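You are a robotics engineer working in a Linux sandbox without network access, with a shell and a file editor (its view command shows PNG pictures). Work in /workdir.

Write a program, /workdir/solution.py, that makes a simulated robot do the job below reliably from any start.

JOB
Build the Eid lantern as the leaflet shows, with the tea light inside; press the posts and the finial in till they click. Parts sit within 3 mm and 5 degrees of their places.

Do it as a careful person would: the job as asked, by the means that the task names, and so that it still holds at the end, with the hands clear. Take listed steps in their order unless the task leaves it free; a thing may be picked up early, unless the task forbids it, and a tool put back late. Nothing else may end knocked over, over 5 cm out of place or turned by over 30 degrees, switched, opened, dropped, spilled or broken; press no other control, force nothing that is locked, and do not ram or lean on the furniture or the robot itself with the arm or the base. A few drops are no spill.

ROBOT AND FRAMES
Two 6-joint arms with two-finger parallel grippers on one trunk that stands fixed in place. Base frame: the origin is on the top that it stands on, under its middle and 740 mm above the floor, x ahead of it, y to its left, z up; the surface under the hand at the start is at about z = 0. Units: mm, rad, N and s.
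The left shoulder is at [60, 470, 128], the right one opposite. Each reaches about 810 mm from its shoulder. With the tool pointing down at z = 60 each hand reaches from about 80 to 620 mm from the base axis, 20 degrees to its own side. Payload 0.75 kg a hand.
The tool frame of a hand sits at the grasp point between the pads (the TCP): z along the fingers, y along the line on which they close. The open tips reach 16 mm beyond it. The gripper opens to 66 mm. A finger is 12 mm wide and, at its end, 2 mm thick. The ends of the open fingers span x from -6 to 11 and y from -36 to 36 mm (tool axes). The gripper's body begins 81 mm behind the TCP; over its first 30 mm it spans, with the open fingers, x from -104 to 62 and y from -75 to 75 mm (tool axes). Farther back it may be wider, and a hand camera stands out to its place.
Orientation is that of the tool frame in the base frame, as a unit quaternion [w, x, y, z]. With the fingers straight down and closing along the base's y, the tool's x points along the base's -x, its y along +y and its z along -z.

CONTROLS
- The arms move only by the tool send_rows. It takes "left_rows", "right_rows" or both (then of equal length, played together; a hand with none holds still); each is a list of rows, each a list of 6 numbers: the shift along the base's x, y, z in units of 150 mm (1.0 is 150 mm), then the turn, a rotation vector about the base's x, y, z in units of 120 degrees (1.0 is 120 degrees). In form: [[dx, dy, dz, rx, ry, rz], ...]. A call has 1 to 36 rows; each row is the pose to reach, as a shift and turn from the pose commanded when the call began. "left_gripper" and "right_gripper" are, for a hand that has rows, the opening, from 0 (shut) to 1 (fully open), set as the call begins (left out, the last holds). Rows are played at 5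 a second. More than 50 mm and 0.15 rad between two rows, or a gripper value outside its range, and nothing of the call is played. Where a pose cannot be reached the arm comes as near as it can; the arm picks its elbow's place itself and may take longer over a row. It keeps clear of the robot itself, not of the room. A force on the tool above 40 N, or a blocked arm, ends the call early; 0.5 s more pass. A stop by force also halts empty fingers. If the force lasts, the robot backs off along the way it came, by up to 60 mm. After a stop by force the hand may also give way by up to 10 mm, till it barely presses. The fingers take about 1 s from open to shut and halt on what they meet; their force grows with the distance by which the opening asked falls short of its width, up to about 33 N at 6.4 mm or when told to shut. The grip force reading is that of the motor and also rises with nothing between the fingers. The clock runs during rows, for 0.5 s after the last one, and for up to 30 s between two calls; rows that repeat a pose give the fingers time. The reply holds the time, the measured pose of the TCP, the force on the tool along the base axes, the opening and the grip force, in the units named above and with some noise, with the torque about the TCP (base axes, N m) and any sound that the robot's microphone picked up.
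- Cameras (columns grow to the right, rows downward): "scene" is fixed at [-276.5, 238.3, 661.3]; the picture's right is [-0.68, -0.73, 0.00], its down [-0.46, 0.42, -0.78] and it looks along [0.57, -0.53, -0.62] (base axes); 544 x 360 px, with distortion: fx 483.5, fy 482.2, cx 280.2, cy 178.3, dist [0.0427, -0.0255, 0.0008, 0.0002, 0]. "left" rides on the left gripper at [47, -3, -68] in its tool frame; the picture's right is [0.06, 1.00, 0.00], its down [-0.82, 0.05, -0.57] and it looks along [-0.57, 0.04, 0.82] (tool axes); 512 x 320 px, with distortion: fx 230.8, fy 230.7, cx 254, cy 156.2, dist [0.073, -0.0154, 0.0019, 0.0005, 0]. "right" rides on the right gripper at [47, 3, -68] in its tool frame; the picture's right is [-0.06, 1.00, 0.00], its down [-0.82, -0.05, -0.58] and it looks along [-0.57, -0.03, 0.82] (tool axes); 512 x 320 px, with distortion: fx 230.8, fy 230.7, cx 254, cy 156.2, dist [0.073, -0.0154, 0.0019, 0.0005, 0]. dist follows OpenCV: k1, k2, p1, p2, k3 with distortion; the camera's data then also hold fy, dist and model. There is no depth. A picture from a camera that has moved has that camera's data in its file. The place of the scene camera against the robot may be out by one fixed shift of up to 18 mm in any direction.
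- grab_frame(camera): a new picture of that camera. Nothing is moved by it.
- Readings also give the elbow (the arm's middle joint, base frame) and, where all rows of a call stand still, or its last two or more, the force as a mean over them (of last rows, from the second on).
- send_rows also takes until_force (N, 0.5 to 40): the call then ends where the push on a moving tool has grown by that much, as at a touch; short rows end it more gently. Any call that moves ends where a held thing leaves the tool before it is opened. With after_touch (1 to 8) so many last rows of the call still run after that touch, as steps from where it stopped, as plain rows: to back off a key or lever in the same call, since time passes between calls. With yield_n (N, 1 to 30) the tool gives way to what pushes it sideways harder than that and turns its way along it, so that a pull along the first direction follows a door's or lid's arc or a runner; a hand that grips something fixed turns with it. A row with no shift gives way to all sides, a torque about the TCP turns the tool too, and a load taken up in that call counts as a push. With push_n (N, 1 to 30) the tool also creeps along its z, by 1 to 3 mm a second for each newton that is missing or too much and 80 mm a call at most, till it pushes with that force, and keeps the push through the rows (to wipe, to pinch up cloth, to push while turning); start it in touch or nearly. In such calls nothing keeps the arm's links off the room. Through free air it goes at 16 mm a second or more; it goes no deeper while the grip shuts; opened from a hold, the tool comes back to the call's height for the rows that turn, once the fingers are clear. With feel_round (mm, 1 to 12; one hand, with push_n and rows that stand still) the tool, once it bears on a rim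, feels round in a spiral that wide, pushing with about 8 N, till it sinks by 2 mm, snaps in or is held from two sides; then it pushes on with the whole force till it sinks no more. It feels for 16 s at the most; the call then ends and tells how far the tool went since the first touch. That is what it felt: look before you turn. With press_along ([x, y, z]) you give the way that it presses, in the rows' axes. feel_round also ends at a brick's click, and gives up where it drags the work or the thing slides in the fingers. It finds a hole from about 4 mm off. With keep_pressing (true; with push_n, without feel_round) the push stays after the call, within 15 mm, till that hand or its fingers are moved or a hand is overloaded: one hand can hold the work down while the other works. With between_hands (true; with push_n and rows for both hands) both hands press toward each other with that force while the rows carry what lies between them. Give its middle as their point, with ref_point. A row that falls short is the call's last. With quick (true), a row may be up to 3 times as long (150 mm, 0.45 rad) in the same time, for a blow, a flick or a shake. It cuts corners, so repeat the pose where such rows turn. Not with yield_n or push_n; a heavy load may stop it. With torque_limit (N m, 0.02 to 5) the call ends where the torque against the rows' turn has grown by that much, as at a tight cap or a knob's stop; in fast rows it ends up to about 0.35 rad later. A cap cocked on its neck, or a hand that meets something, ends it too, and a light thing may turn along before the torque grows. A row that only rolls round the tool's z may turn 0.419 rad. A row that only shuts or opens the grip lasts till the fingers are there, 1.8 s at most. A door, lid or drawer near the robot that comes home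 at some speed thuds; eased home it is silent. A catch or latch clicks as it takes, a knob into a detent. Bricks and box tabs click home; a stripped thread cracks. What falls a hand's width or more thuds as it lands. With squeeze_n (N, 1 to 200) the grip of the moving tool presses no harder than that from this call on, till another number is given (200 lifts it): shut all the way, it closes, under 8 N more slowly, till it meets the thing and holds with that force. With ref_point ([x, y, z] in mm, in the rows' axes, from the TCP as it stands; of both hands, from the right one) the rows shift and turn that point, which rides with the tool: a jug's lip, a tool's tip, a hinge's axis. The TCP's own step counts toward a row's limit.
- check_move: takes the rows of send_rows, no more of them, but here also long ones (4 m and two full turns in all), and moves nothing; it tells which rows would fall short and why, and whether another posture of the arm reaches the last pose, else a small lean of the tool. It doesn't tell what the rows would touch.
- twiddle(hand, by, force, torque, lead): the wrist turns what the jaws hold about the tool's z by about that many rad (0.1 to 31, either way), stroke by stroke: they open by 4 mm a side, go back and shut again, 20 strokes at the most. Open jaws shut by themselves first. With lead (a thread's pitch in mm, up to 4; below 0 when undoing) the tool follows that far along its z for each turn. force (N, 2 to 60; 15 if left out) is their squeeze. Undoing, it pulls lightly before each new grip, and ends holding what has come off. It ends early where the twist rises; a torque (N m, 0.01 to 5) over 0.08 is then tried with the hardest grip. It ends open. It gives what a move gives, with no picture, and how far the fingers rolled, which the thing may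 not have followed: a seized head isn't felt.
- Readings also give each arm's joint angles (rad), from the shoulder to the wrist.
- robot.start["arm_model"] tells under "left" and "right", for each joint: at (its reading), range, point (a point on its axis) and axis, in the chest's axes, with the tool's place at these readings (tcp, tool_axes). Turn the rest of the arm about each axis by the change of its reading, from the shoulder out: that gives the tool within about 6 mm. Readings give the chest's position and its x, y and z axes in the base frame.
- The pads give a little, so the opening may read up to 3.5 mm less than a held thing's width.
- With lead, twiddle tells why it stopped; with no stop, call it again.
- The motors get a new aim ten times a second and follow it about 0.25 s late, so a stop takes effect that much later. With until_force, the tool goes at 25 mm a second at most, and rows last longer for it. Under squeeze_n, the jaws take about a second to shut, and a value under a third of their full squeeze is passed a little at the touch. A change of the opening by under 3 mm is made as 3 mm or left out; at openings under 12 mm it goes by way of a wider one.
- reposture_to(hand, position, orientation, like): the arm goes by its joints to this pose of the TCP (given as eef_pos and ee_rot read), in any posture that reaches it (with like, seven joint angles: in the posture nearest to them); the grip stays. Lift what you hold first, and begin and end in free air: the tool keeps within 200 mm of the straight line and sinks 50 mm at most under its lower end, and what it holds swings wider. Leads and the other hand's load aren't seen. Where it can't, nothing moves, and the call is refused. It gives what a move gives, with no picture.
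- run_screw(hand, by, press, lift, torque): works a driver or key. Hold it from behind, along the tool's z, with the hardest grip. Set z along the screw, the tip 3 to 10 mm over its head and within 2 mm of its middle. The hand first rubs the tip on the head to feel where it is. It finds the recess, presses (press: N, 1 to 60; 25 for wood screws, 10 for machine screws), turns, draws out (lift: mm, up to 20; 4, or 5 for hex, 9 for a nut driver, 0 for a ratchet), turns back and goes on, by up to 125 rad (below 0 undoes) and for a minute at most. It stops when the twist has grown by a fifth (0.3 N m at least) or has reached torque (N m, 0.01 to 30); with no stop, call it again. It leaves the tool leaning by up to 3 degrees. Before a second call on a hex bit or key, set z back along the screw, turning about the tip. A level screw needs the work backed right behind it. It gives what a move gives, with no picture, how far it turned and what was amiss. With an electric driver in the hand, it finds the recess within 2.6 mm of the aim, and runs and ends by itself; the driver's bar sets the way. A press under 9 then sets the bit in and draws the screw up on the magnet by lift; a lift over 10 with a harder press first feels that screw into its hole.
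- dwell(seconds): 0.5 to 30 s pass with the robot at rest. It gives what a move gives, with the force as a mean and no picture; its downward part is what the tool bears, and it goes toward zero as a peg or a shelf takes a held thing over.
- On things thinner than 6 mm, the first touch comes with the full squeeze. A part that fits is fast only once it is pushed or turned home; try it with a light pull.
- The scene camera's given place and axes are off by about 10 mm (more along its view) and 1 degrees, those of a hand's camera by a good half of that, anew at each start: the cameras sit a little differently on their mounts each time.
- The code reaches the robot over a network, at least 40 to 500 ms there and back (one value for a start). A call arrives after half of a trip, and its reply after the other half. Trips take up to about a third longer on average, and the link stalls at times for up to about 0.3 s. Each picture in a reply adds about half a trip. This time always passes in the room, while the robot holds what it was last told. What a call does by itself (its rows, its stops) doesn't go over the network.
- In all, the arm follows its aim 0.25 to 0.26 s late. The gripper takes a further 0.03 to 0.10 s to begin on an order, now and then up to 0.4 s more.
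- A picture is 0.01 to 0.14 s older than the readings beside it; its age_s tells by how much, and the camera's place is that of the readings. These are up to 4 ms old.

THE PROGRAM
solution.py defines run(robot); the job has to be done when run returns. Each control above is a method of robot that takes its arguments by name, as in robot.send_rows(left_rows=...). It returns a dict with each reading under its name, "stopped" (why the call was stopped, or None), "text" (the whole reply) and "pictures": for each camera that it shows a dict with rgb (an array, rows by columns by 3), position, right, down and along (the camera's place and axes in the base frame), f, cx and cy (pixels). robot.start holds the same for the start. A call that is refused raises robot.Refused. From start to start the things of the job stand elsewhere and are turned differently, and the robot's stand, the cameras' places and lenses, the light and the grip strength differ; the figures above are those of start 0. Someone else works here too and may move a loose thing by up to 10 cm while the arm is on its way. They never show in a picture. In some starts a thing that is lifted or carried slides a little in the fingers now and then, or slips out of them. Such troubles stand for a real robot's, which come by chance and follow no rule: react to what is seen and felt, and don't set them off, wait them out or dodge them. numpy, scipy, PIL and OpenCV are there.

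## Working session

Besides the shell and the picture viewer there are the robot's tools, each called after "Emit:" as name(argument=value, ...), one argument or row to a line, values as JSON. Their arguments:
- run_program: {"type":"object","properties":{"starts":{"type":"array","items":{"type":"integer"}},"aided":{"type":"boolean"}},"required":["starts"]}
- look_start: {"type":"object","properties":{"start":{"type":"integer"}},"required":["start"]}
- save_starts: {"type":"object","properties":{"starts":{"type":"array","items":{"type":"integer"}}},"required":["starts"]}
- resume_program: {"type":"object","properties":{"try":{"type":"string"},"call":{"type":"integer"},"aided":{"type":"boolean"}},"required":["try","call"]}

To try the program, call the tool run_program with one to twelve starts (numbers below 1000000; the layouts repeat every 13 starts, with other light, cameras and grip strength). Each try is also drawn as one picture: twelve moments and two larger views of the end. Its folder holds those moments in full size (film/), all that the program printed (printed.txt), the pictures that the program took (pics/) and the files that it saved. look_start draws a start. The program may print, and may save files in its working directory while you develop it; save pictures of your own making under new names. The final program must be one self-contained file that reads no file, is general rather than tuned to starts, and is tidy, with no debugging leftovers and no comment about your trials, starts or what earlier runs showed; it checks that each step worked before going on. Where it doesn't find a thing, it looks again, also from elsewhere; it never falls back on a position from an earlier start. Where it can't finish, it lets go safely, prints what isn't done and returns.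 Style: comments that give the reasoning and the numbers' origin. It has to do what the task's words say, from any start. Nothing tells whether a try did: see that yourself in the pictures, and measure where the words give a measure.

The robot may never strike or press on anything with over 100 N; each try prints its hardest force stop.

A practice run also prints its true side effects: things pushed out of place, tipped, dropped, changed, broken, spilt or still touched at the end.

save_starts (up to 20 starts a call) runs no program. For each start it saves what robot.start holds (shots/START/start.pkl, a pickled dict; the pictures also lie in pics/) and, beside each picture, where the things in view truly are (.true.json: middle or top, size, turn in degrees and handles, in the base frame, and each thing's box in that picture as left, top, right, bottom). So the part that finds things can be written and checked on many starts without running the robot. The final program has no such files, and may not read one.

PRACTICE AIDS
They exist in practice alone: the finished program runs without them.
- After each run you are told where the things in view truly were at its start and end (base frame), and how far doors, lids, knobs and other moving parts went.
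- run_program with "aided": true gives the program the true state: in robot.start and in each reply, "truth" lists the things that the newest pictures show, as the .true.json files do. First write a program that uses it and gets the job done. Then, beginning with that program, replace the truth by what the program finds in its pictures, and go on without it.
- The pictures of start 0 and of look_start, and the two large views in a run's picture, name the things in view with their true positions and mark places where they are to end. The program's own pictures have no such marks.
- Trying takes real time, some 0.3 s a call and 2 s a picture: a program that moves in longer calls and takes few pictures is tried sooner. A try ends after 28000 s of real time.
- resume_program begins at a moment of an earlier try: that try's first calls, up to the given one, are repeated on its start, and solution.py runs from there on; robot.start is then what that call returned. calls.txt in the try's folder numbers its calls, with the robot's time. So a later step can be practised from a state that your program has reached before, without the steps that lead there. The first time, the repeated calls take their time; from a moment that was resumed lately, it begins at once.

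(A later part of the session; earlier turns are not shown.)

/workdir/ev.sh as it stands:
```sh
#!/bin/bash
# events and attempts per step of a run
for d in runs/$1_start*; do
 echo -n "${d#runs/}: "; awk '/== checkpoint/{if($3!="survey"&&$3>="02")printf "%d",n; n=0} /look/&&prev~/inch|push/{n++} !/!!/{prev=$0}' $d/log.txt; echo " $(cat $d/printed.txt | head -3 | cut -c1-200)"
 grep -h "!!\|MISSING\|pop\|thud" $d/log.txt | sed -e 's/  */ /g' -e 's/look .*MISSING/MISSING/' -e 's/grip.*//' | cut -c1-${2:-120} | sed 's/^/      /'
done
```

Emit:
run_program(
  starts=[9001,9002,9003,9006,9007,9008,9010,9011],
  aided=true,
)

```text
start 9001: the program ran to its end; ended at 306 s after 168 calls; force stops 0; side effects: none; picture: runs/094_start9001/film.png
truly, at the start (base frame, mm): lantern base middle [274.0, -146.0, 11.0], turned 178.0 degrees; green lantern panel middle [318.0, 32.0, 57.0], turned -89.0 degrees; purple lantern panel middle [284.0, 31.0, 57.0], turned -89.0 degrees; purple lantern panel middle [216.0, 31.0, 57.0], turned -89.0 degrees; green lantern panel middle [250.0, 31.0, 57.0], turned -89.0 degrees; battery tea light middle [409.0, -83.0, 18.0], turned -82.0 degrees; lantern roof middle [350.0, -438.0, 37.0], turned -121.0 degrees; lantern post middle [110.0, 57.0, 65.0], turned -89.0 degrees; lantern post middle [111.0, 1.0, 65.0], turned -89.0 degrees; lantern post middle [165.0, 58.0, 65.0], turned -89.0 degrees; lantern post middle [166.0, 2.0, 65.0], turned -89.0 degrees; crescent finial middle [94.0, -329.0, 9.0], turned 139.0 degrees; lantern parts board middle [272.0, -367.0, 10.0], turned -68.0 degrees; lantern leaflet middle [560.0, -200.0, 133.0], turned -92.0 degrees; green t-shirt middle [254.0, 258.0, 23.0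], its own corners (two of the hem, then the upper outer ends) [[165.0, 238.0, 2.0], [235.0, 179.0, 15.0], [309.0, 170.0, 11.0], [219.0, 359.0, 1.0]], the middle of its top edge [361.0, 225.0, 14.0], 24% lying open
truly, at the end (base frame, mm): lantern base middle [270.0, -151.0, 11.0], turned 178.0 degrees; green lantern panel middle [317.0, 32.0, 56.0], turned -89.0 degrees; purple lantern panel middle [283.0, 31.0, 57.0], turned -89.0 degrees; purple lantern panel middle [216.0, 31.0, 57.0], turned -89.0 degrees; green lantern panel middle [250.0, 31.0, 57.0], turned -89.0 degrees; battery tea light middle [262.0, -107.0, 36.0], turned -83.0 degrees; lantern roof middle [350.0, -438.0, 37.0], turned -121.0 degrees; lantern post middle [227.0, -192.0, 62.0], turned -93.0 degrees; lantern post middle [230.0, -108.0, 62.0], turned -93.0 degrees; lantern post middle [311.0, -195.0, 62.0], turned -92.0 degrees; lantern post middle [314.0, -111.0, 62.0], turned -92.0 degrees; crescent finial middle [94.0, -329.0, 9.0], turned 139.0 degrees; lantern parts rack middle [205.0, 30.0, 11.0], turned -89.0 degrees; green t-shirt middle [254.0, 258.0, 23.0], its own corners (two of the hem, then the upper outer ends) [[165.0, 238.0, 2.0], [235.0, 179.0, 15.0], [309.0, 170.0, 11.0], [219.0, 359.0, 1.0]], the middle of its top edge [361.0, 225.0, 14.0], 24% lying open; lantern parts board middle [272.0, -367.0, 10.0], turned -68.0 degrees; lantern leaflet middle [560.0, -200.0, 133.0], turned -92.0 degrees
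Stopped: the hand finds no way to take the tea light. Not in place: tea light.

start 9002: the program ran to its end; ended at 348 s after 203 calls; force stops 0; side effects: none; picture: runs/094_start9002/film.png
truly, at the start (base frame, mm): lantern base middle [338.0, -187.0, 11.0], turned -96.0 degrees; green lantern panel middle [402.0, 19.0, 57.0], turned -95.0 degrees; purple lantern panel middle [368.0, 22.0, 57.0], turned -95.0 degrees; purple lantern panel middle [300.0, 28.0, 57.0], turned -95.0 degrees; green lantern panel middle [334.0, 25.0, 57.0], turned -95.0 degrees; battery tea light middle [145.0, -158.0, 18.0], turned 165.0 degrees; lantern roof middle [319.0, -487.0, 37.0], turned -119.0 degrees; lantern post middle [198.0, 65.0, 65.0], turned -95.0 degrees; lantern post middle [193.0, 10.0, 65.0], turned -95.0 degrees; lantern post middle [252.0, 60.0, 65.0], turned -95.0 degrees; lantern post middle [247.0, 5.0, 65.0], turned -95.0 degrees; crescent finial middle [353.0, -372.0, 17.0], turned -174.0 degrees; lantern parts board middle [280.0, -383.0, 10.0], turned -113.0 degrees; green t-shirt middle [304.0, 258.0, 23.0], its own corners (two of the hem, then the upper outer ends) [[215.0, 238.0, 2.0], [285.0, 179.0, 15.0], [359.0, 170.0, 11.0], [269.0, 359.0, 1.0]], the middle of its top edge [411.0, 225.0, 14.0], 24% lying open; lantern leaflet middle [587.0, -235.0, 133.0], turned -90.0 degrees
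truly, at the end (base frame, mm): lantern base middle [335.0, -188.0, 11.0], turned -97.0 degrees; green lantern panel middle [402.0, 19.0, 57.0], turned -95.0 degrees; purple lantern panel middle [368.0, 22.0, 57.0], turned -95.0 degrees; purple lantern panel middle [300.0, 28.0, 57.0], turned -95.0 degrees; green lantern panel middle [334.0, 25.0, 57.0], turned -95.0 degrees; battery tea light middle [336.0, -188.0, 36.0], turned 179.0 degrees; lantern roof middle [319.0, -487.0, 37.0], turned -119.0 degrees; lantern post middle [289.0, -225.0, 62.0], turned -97.0 degrees; lantern post middle [298.0, -141.0, 62.0], turned -97.0 degrees; lantern post middle [372.0, -235.0, 62.0], turned 173.0 degrees; lantern post middle [382.0, -151.0, 62.0], turned -97.0 degrees; crescent finial middle [353.0, -372.0, 17.0], turned -174.0 degrees; lantern leaflet middle [587.0, -235.0, 133.0], turned -90.0 degrees; lantern parts board middle [280.0, -383.0, 10.0], turned -113.0 degrees; lantern parts rack middle [290.0, 29.0, 11.0], turned -95.0 degrees; green t-shirt middle [304.0, 258.0, 23.0], its own corners (two of the hem, then the upper outer ends) [[215.0, 238.0, 2.0], [285.0, 179.0, 15.0], [359.0, 170.0, 11.0], [269.0, 359.0, 1.0]], the middle of its top edge [411.0, 225.0, 14.0], 24% lying open
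The lantern is built.

start 9003: the program ran to its end; ended at 353 s after 201 calls; force stops 0; side effects: none; picture: runs/094_start9003/film.png
truly, at the start (base frame, mm): lantern base middle [372.0, -252.0, 11.0], turned 140.0 degrees; green lantern panel middle [381.0, -18.0, 57.0], turned -94.0 degrees; purple lantern panel middle [347.0, -16.0, 57.0], turned -94.0 degrees; purple lantern panel middle [279.0, -11.0, 57.0], turned -94.0 degrees; green lantern panel middle [313.0, -13.0, 57.0], turned -94.0 degrees; battery tea light middle [127.0, -339.0, 18.0], turned 2.0 degrees; lantern roof middle [384.0, -474.0, 39.0], turned 73.0 degrees; lantern post middle [175.0, 24.0, 65.0], turned -94.0 degrees; lantern post middle [172.0, -32.0, 65.0], turned -94.0 degrees; lantern post middle [230.0, 20.0, 65.0], turned -94.0 degrees; lantern post middle [226.0, -36.0, 65.0], turned -94.0 degrees; crescent finial middle [233.0, -281.0, 9.0], turned -175.0 degrees; lantern parts board middle [313.0, -444.0, 10.0], turned -92.0 degrees; lantern leaflet middle [584.0, -268.0, 133.0], turned -91.0 degrees; green t-shirt middle [304.0, 208.0, 23.0], its own corners (two of the hem, then the upper outer ends) [[215.0, 188.0, 2.0], [285.0, 129.0, 15.0], [359.0, 120.0, 11.0], [269.0, 309.0, 1.0]], the middle of its top edge [411.0, 175.0, 14.0], 24% lying open
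truly, at the end (base frame, mm): lantern base middle [368.0, -254.0, 11.0], turned 139.0 degrees; green lantern panel middle [380.0, -18.0, 57.0], turned -94.0 degrees; purple lantern panel middle [347.0, -15.0, 57.0], turned -94.0 degrees; purple lantern panel middle [279.0, -11.0, 57.0], turned -94.0 degrees; green lantern panel middle [313.0, -13.0, 57.0], turned -94.0 degrees; battery tea light middle [369.0, -254.0, 36.0], turned 66.0 degrees; lantern roof middle [384.0, -474.0, 39.0], turned 73.0 degrees; lantern post middle [309.0, -258.0, 62.0], turned -131.0 degrees; lantern post middle [364.0, -195.0, 62.0], turned -131.0 degrees; lantern post middle [372.0, -313.0, 62.0], turned -130.0 degrees; lantern post middle [427.0, -250.0, 62.0], turned -131.0 degrees; crescent finial middle [233.0, -281.0, 9.0], turned -175.0 degrees; lantern leaflet middle [584.0, -268.0, 133.0], turned -91.0 degrees; lantern parts board middle [313.0, -444.0, 10.0], turned -92.0 degrees; lantern parts rack middle [268.0, -10.0, 11.0], turned -94.0 degrees; green t-shirt middle [304.0, 208.0, 23.0], its own corners (two of the hem, then the upper outer ends) [[215.0, 188.0, 2.0], [285.0, 129.0, 15.0], [359.0, 120.0, 11.0], [269.0, 309.0, 1.0]], the middle of its top edge [411.0, 175.0, 14.0], 24% lying open
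The lantern is built.

start 9006: the program ran to its end; ended at 304 s after 205 calls; force stops 0; side effects: none; picture: runs/094_start9006/film.png
truly, at the start (base frame, mm): lantern base middle [386.0, -207.0, 11.0], turned 75.0 degrees; green lantern panel middle [336.0, 7.0, 57.0], turned -85.0 degrees; purple lantern panel middle [302.0, 5.0, 57.0], turned -85.0 degrees; purple lantern panel middle [234.0, -1.0, 57.0], turned -85.0 degrees; green lantern panel middle [268.0, 2.0, 57.0], turned -85.0 degrees; battery tea light middle [246.0, -347.0, 26.0], turned -134.0 degrees; lantern roof middle [190.0, -162.0, 31.0], turned 107.0 degrees; lantern post middle [126.0, 19.0, 65.0], turned -85.0 degrees; lantern post middle [131.0, -37.0, 65.0], turned -85.0 degrees; lantern post middle [181.0, 23.0, 65.0], turned -85.0 degrees; lantern post middle [186.0, -33.0, 65.0], turned -85.0 degrees; crescent finial middle [424.0, -365.0, 9.0], turned -32.0 degrees; lantern parts rack middle [223.0, -2.0, 11.0], turned -85.0 degrees; lantern parts board middle [286.0, -376.0, 10.0], turned -88.0 degrees; lantern leaflet middle [571.0, -110.0, 133.0], turned -90.0 degrees; green t-shirt middle [254.0, 258.0, 23.0], its own corners (two of the hem, then the upper outer ends) [[165.0, 238.0, 2.0], [235.0, 179.0, 15.0], [309.0, 170.0, 11.0], [219.0, 359.0, 1.0]], the middle of its top edge [361.0, 225.0, 14.0], 24% lying open
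truly, at the end (base frame, mm): lantern base middle [384.0, -209.0, 11.0], turned 75.0 degrees; green lantern panel middle [335.0, 7.0, 56.0], turned -85.0 degrees; purple lantern panel middle [301.0, 5.0, 56.0], turned -85.0 degrees; purple lantern panel middle [234.0, -1.0, 57.0], turned -85.0 degrees; green lantern panel middle [268.0, 2.0, 57.0], turned -85.0 degrees; battery tea light middle [384.0, -209.0, 36.0], turned 84.0 degrees; lantern roof middle [190.0, -162.0, 31.0], turned 107.0 degrees; lantern post middle [333.0, -239.0, 62.0], turned -105.0 degrees; lantern post middle [355.0, -157.0, 62.0], turned -105.0 degrees; lantern post middle [414.0, -260.0, 62.0], turned -105.0 degrees; lantern post middle [436.0, -179.0, 62.0], turned -104.0 degrees; crescent finial middle [424.0, -365.0, 9.0], turned -32.0 degrees; lantern leaflet middle [571.0, -110.0, 133.0], turned -90.0 degrees; lantern parts board middle [286.0, -376.0, 10.0], turned -88.0 degrees; green t-shirt middle [254.0, 258.0, 23.0], its own corners (two of the hem, then the upper outer ends) [[165.0, 238.0, 2.0], [235.0, 179.0, 15.0], [309.0, 170.0, 11.0], [219.0, 359.0, 1.0]], the middle of its top edge [361.0, 225.0, 14.0], 24% lying open; lantern parts rack middle [223.0, -2.0, 11.0], turned -85.0 degrees
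The lantern is built.

start 9007: the program ran to its end; ended at 317 s after 157 calls; force stops 0; side effects: none; picture: runs/094_start9007/film.png
truly, at the start (base frame, mm): lantern base middle [402.0, -250.0, 11.0], turned -7.0 degrees; green lantern panel middle [415.0, -57.0, 57.0], turned -91.0 degrees; purple lantern panel middle [382.0, -57.0, 57.0], turned -91.0 degrees; purple lantern panel middle [314.0, -56.0, 57.0], turned -91.0 degrees; green lantern panel middle [348.0, -57.0, 57.0], turned -91.0 degrees; battery tea light middle [409.0, -365.0, 26.0], turned -110.0 degrees; lantern roof middle [167.0, -213.0, 31.0], turned -14.0 degrees; lantern post middle [208.0, -27.0, 65.0], turned -91.0 degrees; lantern post middle [207.0, -83.0, 65.0], turned -91.0 degrees; lantern post middle [263.0, -27.0, 65.0], turned -91.0 degrees; lantern post middle [262.0, -83.0, 65.0], turned -91.0 degrees; crescent finial middle [373.0, -458.0, 17.0], turned 154.0 degrees; lantern parts board middle [308.0, -423.0, 10.0], turned -94.0 degrees; lantern leaflet middle [604.0, -239.0, 133.0], turned -90.0 degrees; green t-shirt middle [304.0, 208.0, 23.0], its own corners (two of the hem, then the upper outer ends) [[215.0, 188.0, 2.0], [285.0, 129.0, 15.0], [359.0, 120.0, 11.0], [269.0, 309.0, 1.0]], the middle of its top edge [411.0, 175.0, 14.0], 24% lying open; lantern parts rack middle [303.0, -56.0, 11.0], turned -91.0 degrees
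truly, at the end (base frame, mm): lantern base middle [396.0, -254.0, 11.0], turned -6.0 degrees; green lantern panel middle [415.0, -58.0, 57.0], turned -91.0 degrees; purple lantern panel middle [381.0, -57.0, 57.0], turned -91.0 degrees; purple lantern panel middle [314.0, -57.0, 57.0], turned -91.0 degrees; green lantern panel middle [348.0, -57.0, 57.0], turned -91.0 degrees; battery tea light middle [438.0, -266.0, 36.0], turned -41.0 degrees; lantern roof middle [167.0, -213.0, 31.0], turned -14.0 degrees; lantern post middle [350.0, -291.0, 62.0], turned 174.0 degrees; lantern post middle [359.0, -207.0, 62.0], turned -97.0 degrees; lantern post middle [433.0, -300.0, 62.0], turned 174.0 degrees; lantern post middle [443.0, -217.0, 62.0], turned 174.0 degrees; crescent finial middle [373.0, -458.0, 17.0], turned 154.0 degrees; lantern leaflet middle [604.0, -239.0, 133.0], turned -90.0 degrees; lantern parts board middle [308.0, -423.0, 10.0], turned -94.0 degrees; lantern parts rack middle [303.0, -56.0, 11.0], turned -91.0 degrees; green t-shirt middle [304.0, 208.0, 23.0], its own corners (two of the hem, then the upper outer ends) [[215.0, 188.0, 2.0], [285.0, 129.0, 15.0], [359.0, 120.0, 11.0], [269.0, 309.0, 1.0]], the middle of its top edge [411.0, 175.0, 14.0], 24% lying open
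Stopped: the hand finds no way to take the tea light. Not in place: tea light.

start 9008: the program ran to its end; ended at 300 s after 197 calls; force stops 0; side effects: none; picture: runs/094_start9008/film.png
truly, at the start (base frame, mm): lantern base middle [285.0, -191.0, 11.0], turned 174.0 degrees; green lantern panel middle [417.0, -26.0, 57.0], turned -101.0 degrees; purple lantern panel middle [384.0, -19.0, 57.0], turned -101.0 degrees; purple lantern panel middle [317.0, -6.0, 57.0], turned -101.0 degrees; green lantern panel middle [350.0, -12.0, 57.0], turned -101.0 degrees; battery tea light middle [93.0, -231.0, 18.0], turned -60.0 degrees; lantern roof middle [327.0, -416.0, 39.0], turned -116.0 degrees; lantern post middle [219.0, 42.0, 65.0], turned -101.0 degrees; lantern post middle [208.0, -13.0, 65.0], turned -101.0 degrees; lantern post middle [273.0, 32.0, 65.0], turned -101.0 degrees; lantern post middle [262.0, -23.0, 65.0], turned -101.0 degrees; crescent finial middle [392.0, -230.0, 9.0], turned 143.0 degrees; lantern parts rack middle [306.0, -4.0, 11.0], turned -101.0 degrees; lantern parts board middle [311.0, -390.0, 10.0], turned -88.0 degrees; green t-shirt middle [254.0, 258.0, 23.0], its own corners (two of the hem, then the upper outer ends) [[165.0, 238.0, 2.0], [235.0, 179.0, 15.0], [309.0, 170.0, 11.0], [219.0, 359.0, 1.0]], the middle of its top edge [361.0, 225.0, 14.0], 24% lying open; lantern leaflet middle [569.0, -170.0, 133.0], turned -90.0 degrees
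truly, at the end (base frame, mm): lantern base middle [282.0, -195.0, 11.0], turned 174.0 degrees; green lantern panel middle [416.0, -25.0, 57.0], turned -101.0 degrees; purple lantern panel middle [383.0, -19.0, 57.0], turned -101.0 degrees; purple lantern panel middle [317.0, -5.0, 57.0], turned -101.0 degrees; green lantern panel middle [350.0, -12.0, 57.0], turned -101.0 degrees; battery tea light middle [282.0, -194.0, 36.0], turned -97.0 degrees; lantern roof middle [327.0, -416.0, 39.0], turned -116.0 degrees; lantern post middle [235.0, -232.0, 62.0], turned -96.0 degrees; lantern post middle [245.0, -148.0, 62.0], turned -97.0 degrees; lantern post middle [319.0, -241.0, 62.0], turned -96.0 degrees; lantern post middle [328.0, -158.0, 62.0], turned -96.0 degrees; crescent finial middle [392.0, -230.0, 9.0], turned 143.0 degrees; lantern parts rack middle [306.0, -3.0, 11.0], turned -101.0 degrees; lantern parts board middle [311.0, -390.0, 10.0], turned -88.0 degrees; lantern leaflet middle [569.0, -170.0, 133.0], turned -90.0 degrees; green t-shirt middle [254.0, 258.0, 23.0], its own corners (two of the hem, then the upper outer ends) [[165.0, 238.0, 2.0], [235.0, 179.0, 15.0], [309.0, 170.0, 11.0], [219.0, 359.0, 1.0]], the middle of its top edge [361.0, 225.0, 14.0], 24% lying open
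The lantern is built.

start 9010: the program ran to its end; ended at 303 s after 202 calls; force stops 0; side effects: none; picture: runs/094_start9010/film.png
truly, at the start (base frame, mm): lantern base middle [344.0, -171.0, 11.0], turned -43.0 degrees; green lantern panel middle [431.0, 12.0, 57.0], turned -87.0 degrees; purple lantern panel middle [397.0, 10.0, 57.0], turned -87.0 degrees; purple lantern panel middle [329.0, 5.0, 57.0], turned -87.0 degrees; green lantern panel middle [363.0, 7.0, 57.0], turned -87.0 degrees; battery tea light middle [475.0, -136.0, 18.0], turned -58.0 degrees; lantern roof middle [409.0, -403.0, 37.0], turned -2.0 degrees; lantern post middle [222.0, 27.0, 65.0], turned -87.0 degrees; lantern post middle [225.0, -29.0, 65.0], turned -87.0 degrees; lantern post middle [277.0, 30.0, 65.0], turned -87.0 degrees; lantern post middle [280.0, -26.0, 65.0], turned -87.0 degrees; crescent finial middle [302.0, -471.0, 17.0], turned 158.0 degrees; green t-shirt middle [304.0, 208.0, 23.0], its own corners (two of the hem, then the upper outer ends) [[215.0, 188.0, 2.0], [285.0, 129.0, 15.0], [359.0, 120.0, 11.0], [269.0, 309.0, 1.0]], the middle of its top edge [411.0, 175.0, 14.0], 24% lying open; lantern parts board middle [288.0, -455.0, 10.0], turned -88.0 degrees; lantern leaflet middle [618.0, -236.0, 133.0], turned -90.0 degrees; lantern parts rack middle [318.0, 5.0, 11.0], turned -87.0 degrees
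truly, at the end (base frame, mm): lantern base middle [342.0, -173.0, 11.0], turned -43.0 degrees; green lantern panel middle [430.0, 11.0, 57.0], turned -86.0 degrees; purple lantern panel middle [397.0, 9.0, 57.0], turned -86.0 degrees; purple lantern panel middle [329.0, 5.0, 57.0], turned -86.0 degrees; green lantern panel middle [363.0, 7.0, 57.0], turned -86.0 degrees; battery tea light middle [342.0, -172.0, 36.0], turned 111.0 degrees; lantern roof middle [409.0, -403.0, 37.0], turned -2.0 degrees; lantern post middle [283.0, -175.0, 62.0], turned -133.0 degrees; lantern post middle [340.0, -113.0, 62.0], turned -133.0 degrees; lantern post middle [345.0, -232.0, 62.0], turned -132.0 degrees; lantern post middle [402.0, -170.0, 62.0], turned -132.0 degrees; crescent finial middle [302.0, -471.0, 17.0], turned 158.0 degrees; lantern parts rack middle [318.0, 4.0, 11.0], turned -86.0 degrees; lantern leaflet middle [618.0, -236.0, 133.0], turned -90.0 degrees; green t-shirt middle [304.0, 208.0, 23.0], its own corners (two of the hem, then the upper outer ends) [[215.0, 188.0, 2.0], [285.0, 129.0, 15.0], [359.0, 120.0, 11.0], [269.0, 309.0, 1.0]], the middle of its top edge [411.0, 175.0, 14.0], 24% lying open; lantern parts board middle [288.0, -455.0, 10.0], turned -88.0 degrees
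The lantern is built.

start 9011: the program ran to its end; ended at 334 s after 205 calls; force stops 0; side effects: none; picture: runs/094_start9011/film.png
truly, at the start (base frame, mm): lantern base middle [330.0, -213.0, 11.0], turned 171.0 degrees; green lantern panel middle [420.0, 38.0, 57.0], turned -67.0 degrees; purple lantern panel middle [389.0, 25.0, 57.0], turned -67.0 degrees; purple lantern panel middle [326.0, -2.0, 57.0], turned -67.0 degrees; green lantern panel middle [357.0, 11.0, 57.0], turned -67.0 degrees; battery tea light middle [229.0, -354.0, 26.0], turned -151.0 degrees; lantern roof middle [423.0, -448.0, 39.0], turned 1.0 degrees; lantern post middle [218.0, -18.0, 65.0], turned -67.0 degrees; lantern post middle [240.0, -69.0, 65.0], turned -67.0 degrees; lantern post middle [269.0, 4.0, 65.0], turned -67.0 degrees; lantern post middle [290.0, -48.0, 65.0], turned -67.0 degrees; crescent finial middle [151.0, -272.0, 9.0], turned 148.0 degrees; lantern parts board middle [321.0, -439.0, 10.0], turned -98.0 degrees; green t-shirt middle [304.0, 208.0, 23.0], its own corners (two of the hem, then the upper outer ends) [[215.0, 188.0, 2.0], [285.0, 129.0, 15.0], [359.0, 120.0, 11.0], [269.0, 309.0, 1.0]], the middle of its top edge [411.0, 175.0, 14.0], 24% lying open; lantern leaflet middle [619.0, -220.0, 133.0], turned -90.0 degrees
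truly, at the end (base frame, mm): lantern base middle [326.0, -217.0, 11.0], turned 171.0 degrees; green lantern panel middle [420.0, 37.0, 57.0], turned -67.0 degrees; purple lantern panel middle [388.0, 24.0, 57.0], turned -67.0 degrees; purple lantern panel middle [326.0, -3.0, 57.0], turned -67.0 degrees; green lantern panel middle [357.0, 10.0, 57.0], turned -67.0 degrees; battery tea light middle [327.0, -218.0, 36.0], turned 139.0 degrees; lantern roof middle [423.0, -448.0, 39.0], turned 1.0 degrees; lantern post middle [278.0, -252.0, 62.0], turned -9.0 degrees; lantern post middle [292.0, -169.0, 62.0], turned -10.0 degrees; lantern post middle [361.0, -265.0, 62.0], turned -99.0 degrees; lantern post middle [374.0, -182.0, 62.0], turned -10.0 degrees; crescent finial middle [151.0, -272.0, 9.0], turned 148.0 degrees; lantern parts rack middle [317.0, -7.0, 11.0], turned -67.0 degrees; lantern parts board middle [321.0, -439.0, 10.0], turned -98.0 degrees; lantern leaflet middle [619.0, -220.0, 133.0], turned -90.0 degrees; green t-shirt middle [304.0, 208.0, 23.0], its own corners (two of the hem, then the upper outer ends) [[215.0, 188.0, 2.0], [285.0, 129.0, 15.0], [359.0, 120.0, 11.0], [269.0, 309.0, 1.0]], the middle of its top edge [411.0, 175.0, 14.0], 24% lying open
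The lantern is built.
```

```bash
cd /workdir && ./ev.sh 094 150 | grep -v "SLIDE\|MISSING\|SEARCH\|raise\|log(" | uniq -c | cut -c1-150
```

```text
      1 094_start9001: 11110 Stopped: the hand finds no way to take the tea light. Not in place: tea light.
      1        !! took light, width 38 opening 36.1 hand tilt 0
      1        !! STAGED at -10 43
      1        !! recovered at [-9.79 44.02 35.36] tilt 0 on None true [([-8.0, 44.0, 25.0], 0)]
      2        !! Trouble the hand finds no way to take the tea light
      1        !! SHOVE tea light [ 253.98 -101.69 17.38]
      1        !! Trouble the hand finds no way to take the tea light
      1        !! SHOVE tea light [ 254.01 -101.59 17.64]
      1        !! Trouble the hand finds no way to take the tea light
      1        !! SHOVE tea light [254.87 -90.07 0.48]
      1        !! Trouble the hand finds no way to take the tea light
      1        !! SHOVE tea light [254.84 -90.78 1.03]
      1        !! Trouble the hand finds no way to take the tea light
      1 094_start9002: 11111 The lantern is built.
      1        !! took light, width 38 opening 36.0 hand tilt 0
      1        !! STAGED at -27 -3
      1        !! recovered at [-29.75 -1.29 35.38] tilt 1 on None true [([-30.0, 1.0, 28.0], 10)]
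      1        !! took light, width 8.8 opening 8.0 hand tilt 48
      1        !! took light, width 38 opening 36.0 hand tilt 0
      1        !! end [([1.0, 0.0, 25.0], 0)]
      1 094_start9003: 11111 The lantern is built.
      1        !! took light, width 38 opening 36.1 hand tilt 12
      1        !! STAGED at 11 -12
      1        !! recovered at [ 11.02 -11.18 39.47] tilt 0 on None true [([1.0, -16.0, 29.0], 0)]
      1        !! took light, width 8.8 opening 7.8 hand tilt 12
      1        !! took light, width 38 opening 36.2 hand tilt 0
      1        !! end [([1.0, 0.0, 25.0], 0)]
      1 094_start9006: 11111 The lantern is built.
      1       !! MOVED battery tea light [ 246. -347. 26.] -> [ 307. -411. 26.] yaw -147.0 tilt 0
      1        !! took light, width 38 opening 36.3 hand tilt 0
      1        !! STAGED at 12 -14
      1        !! recovered at [ 11.55 -13.16 40.29] tilt 0 on None true [([8.0, -15.0, 29.0], 0)]
      1        !! took light, width 8.8 opening 7.9 hand tilt 12
      1        !! took light, width 38 opening 36.1 hand tilt 0
      1        !! end [([0.0, 0.0, 25.0], 0)]
      1 094_start9007: 11110 Stopped: the hand finds no way to take the tea light. Not in place: tea light.
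      1        !! took light, width 38 opening 36.2 hand tilt 0
      1        !! STAGED at 44 -8
      1        !! recovered at [43.68 -7.27 34.61] tilt 0 on None true [([42.0, -12.0, 25.0], 0)]
      2        !! Trouble the hand finds no way to take the tea light
      1        !! SHOVE tea light [ 431.7 -264.85 16.62]
      1        !! Trouble the hand finds no way to take the tea light
      1        !! SHOVE tea light [ 431.45 -264.98 16.8 ]
      1        !! Trouble the hand finds no way to take the tea light
      1        !! SHOVE tea light [ 431.22 -265.08 16.47]
      1        !! Trouble the hand finds no way to take the tea light
      1        !! SHOVE tea light [ 430.75 -265.08 16.58]
      1        !! Trouble the hand finds no way to take the tea light
      1 094_start9008: 11111 The lantern is built.
      1        !! took light, width 38 opening 36.0 hand tilt 0
      1        !! STAGED at -2 -15
      1        !! recovered at [ -2.92 -15.09 38.51] tilt 8 on base true [([-5.0, -14.0, 29.0], 0)]
      1        !! took light, width 8.8 opening 8.0 hand tilt 12
      1        !! took light, width 38 opening 36.2 hand tilt 0
      1        !! end [([0.0, 1.0, 25.0], 0)]
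      1 094_start9010: 11111 The lantern is built.
      1        !! took light, width 38 opening 36.5 hand tilt 0
      1        !! STAGED at 30 3
      1        !! recovered at [32.51 7.1 37.21] tilt 6 on None true [([28.0, -17.0, 28.0], 9)]
      1        !! took light, width 8.8 opening 7.9 hand tilt 48
      1        !! took light, width 38 opening 36.2 hand tilt 0
      1        !! end [([0.0, 1.0, 25.0], 0)]
      1 094_start9011: 11111 The lantern is built.
      1        !! took light, width 38 opening 36.0 hand tilt 0
      1        !! STAGED at 11 13
      1        !! recovered at [10.75 12.67 39.71] tilt 0 on None true [([13.0, 10.0, 29.0], 0)]
      1        !! took light, width 8.8 opening 8.2 hand tilt 12
      1        !! took light, width 38 opening 36.0 hand tilt 0
      1        !! end [([1.0, -1.0, 25.0], 0)]
```

```bash
cd /workdir && cat build.sh && ./build.sh && wc -l solution.py && awk 'length>120' solution.py | wc -l && python3 -m py_compile solution.py && cp solution.py /tmp/cand_095.py && rm -rf /tmp/src_095 && cp -r src /tmp/src_095 && diff /tmp/cand_088.py solution.py
```

```text
#!/bin/bash
# build.sh [experiment file]: with a file, a development build; without, the final program
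cd /workdir
if [ -n "$1" ]; then cat src/*.py devhooks.py "$@" > solution.py; else cat src/*.py > solution.py; fi
python3 -m py_compile solution.py && wc -l solution.py
2273 solution.py
2273 solution.py
0
1607c1607
<     return [pinch(T[:3, 3] + (height + abs(lean) / 10) * Z, heading, lean) @ shift(x=1.5)
---
>     return [pinch(apply(T, (0, 0, height + abs(lean) / 10)), heading, lean) @ shift(x=1.5)
1657a1658,1659
> # Off the middle of the base, the posts leave room only for fingers that are nearly shut: these take the flame.
> TEA_LIGHT_BY_FLAME = Grip(8.8, 18, lambda T: tea_light_poses(T, leans=range(-48, 49, 12), height=20))
1696a1699,1700
>         if self.held in missing and self.held in self.posts + self.panels:
>             self.follow_slip(picture)
1701c1705
<     def reconsider(self, picture, part, poses, play):
---
>     def reconsider(self, picture, part, poses, play, least_count=0.6):
1710c1714
<             if fit.merits[part] > merit and fit.counts[part] > 0.6 * count and fit.shows(part):
---
>             if fit.merits[part] > merit and fit.counts[part] > least_count * count and fit.shows(part):
1726a1731,1738
>     def follow_slip(self, picture):
>         """A long part that has slipped may have been caught again by its very end, where it can hang askew."""
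>         part, up = self.held, self.arm.tool()[2, :3]
>         swings = [shift(*FINGERTIP) @ turn(Y * a * DEG) @ shift(*-FINGERTIP) for a in range(-30, 31, 15)]
>         poses = [swing @ shift(*-drop * up) @ part.pose for swing in swings for drop in (0, 8, 16, 24)]
>         if self.reconsider(picture, part, poses, spread([3, 1, 4], [4, 7, 4]), 0.3):
>             self.world.doubt(part, spread([1, 0.5, 1], [1.5, 1.5, 1.5]))
> 
1744c1756,1758
<             return (all(self.best([poses[k]], grip.opening, cloud, 12) is not None for cloud in coming)
---
>             # The fingers' roots lie 12 mm farther apart than their tips, and must not shut on anything else.
>             return (self.clearance(poses[k], standing, 0, False) > room
>                     and all(self.best([poses[k]], grip.opening, cloud, 12) is not None for cloud in coming)
2093c2107
<         grip, anyhow = TEA_LIGHT_GRIP, [TEA_LIGHT_ANYHOW]
---
>         grip, anyhow = TEA_LIGHT_GRIP, [TEA_LIGHT_ANYHOW, TEA_LIGHT_BY_FLAME]
2145c2159
<         """Square to the base, the hand's body passes between the posts."""
---
>         """Square to the base and within 4 mm of its middle, the open hand passes between the posts."""
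2149c2163
<             if light.on is self.base:
---
>             if light.on is self.base and np.linalg.norm(light.pose[:2, 3]) < 4:
```

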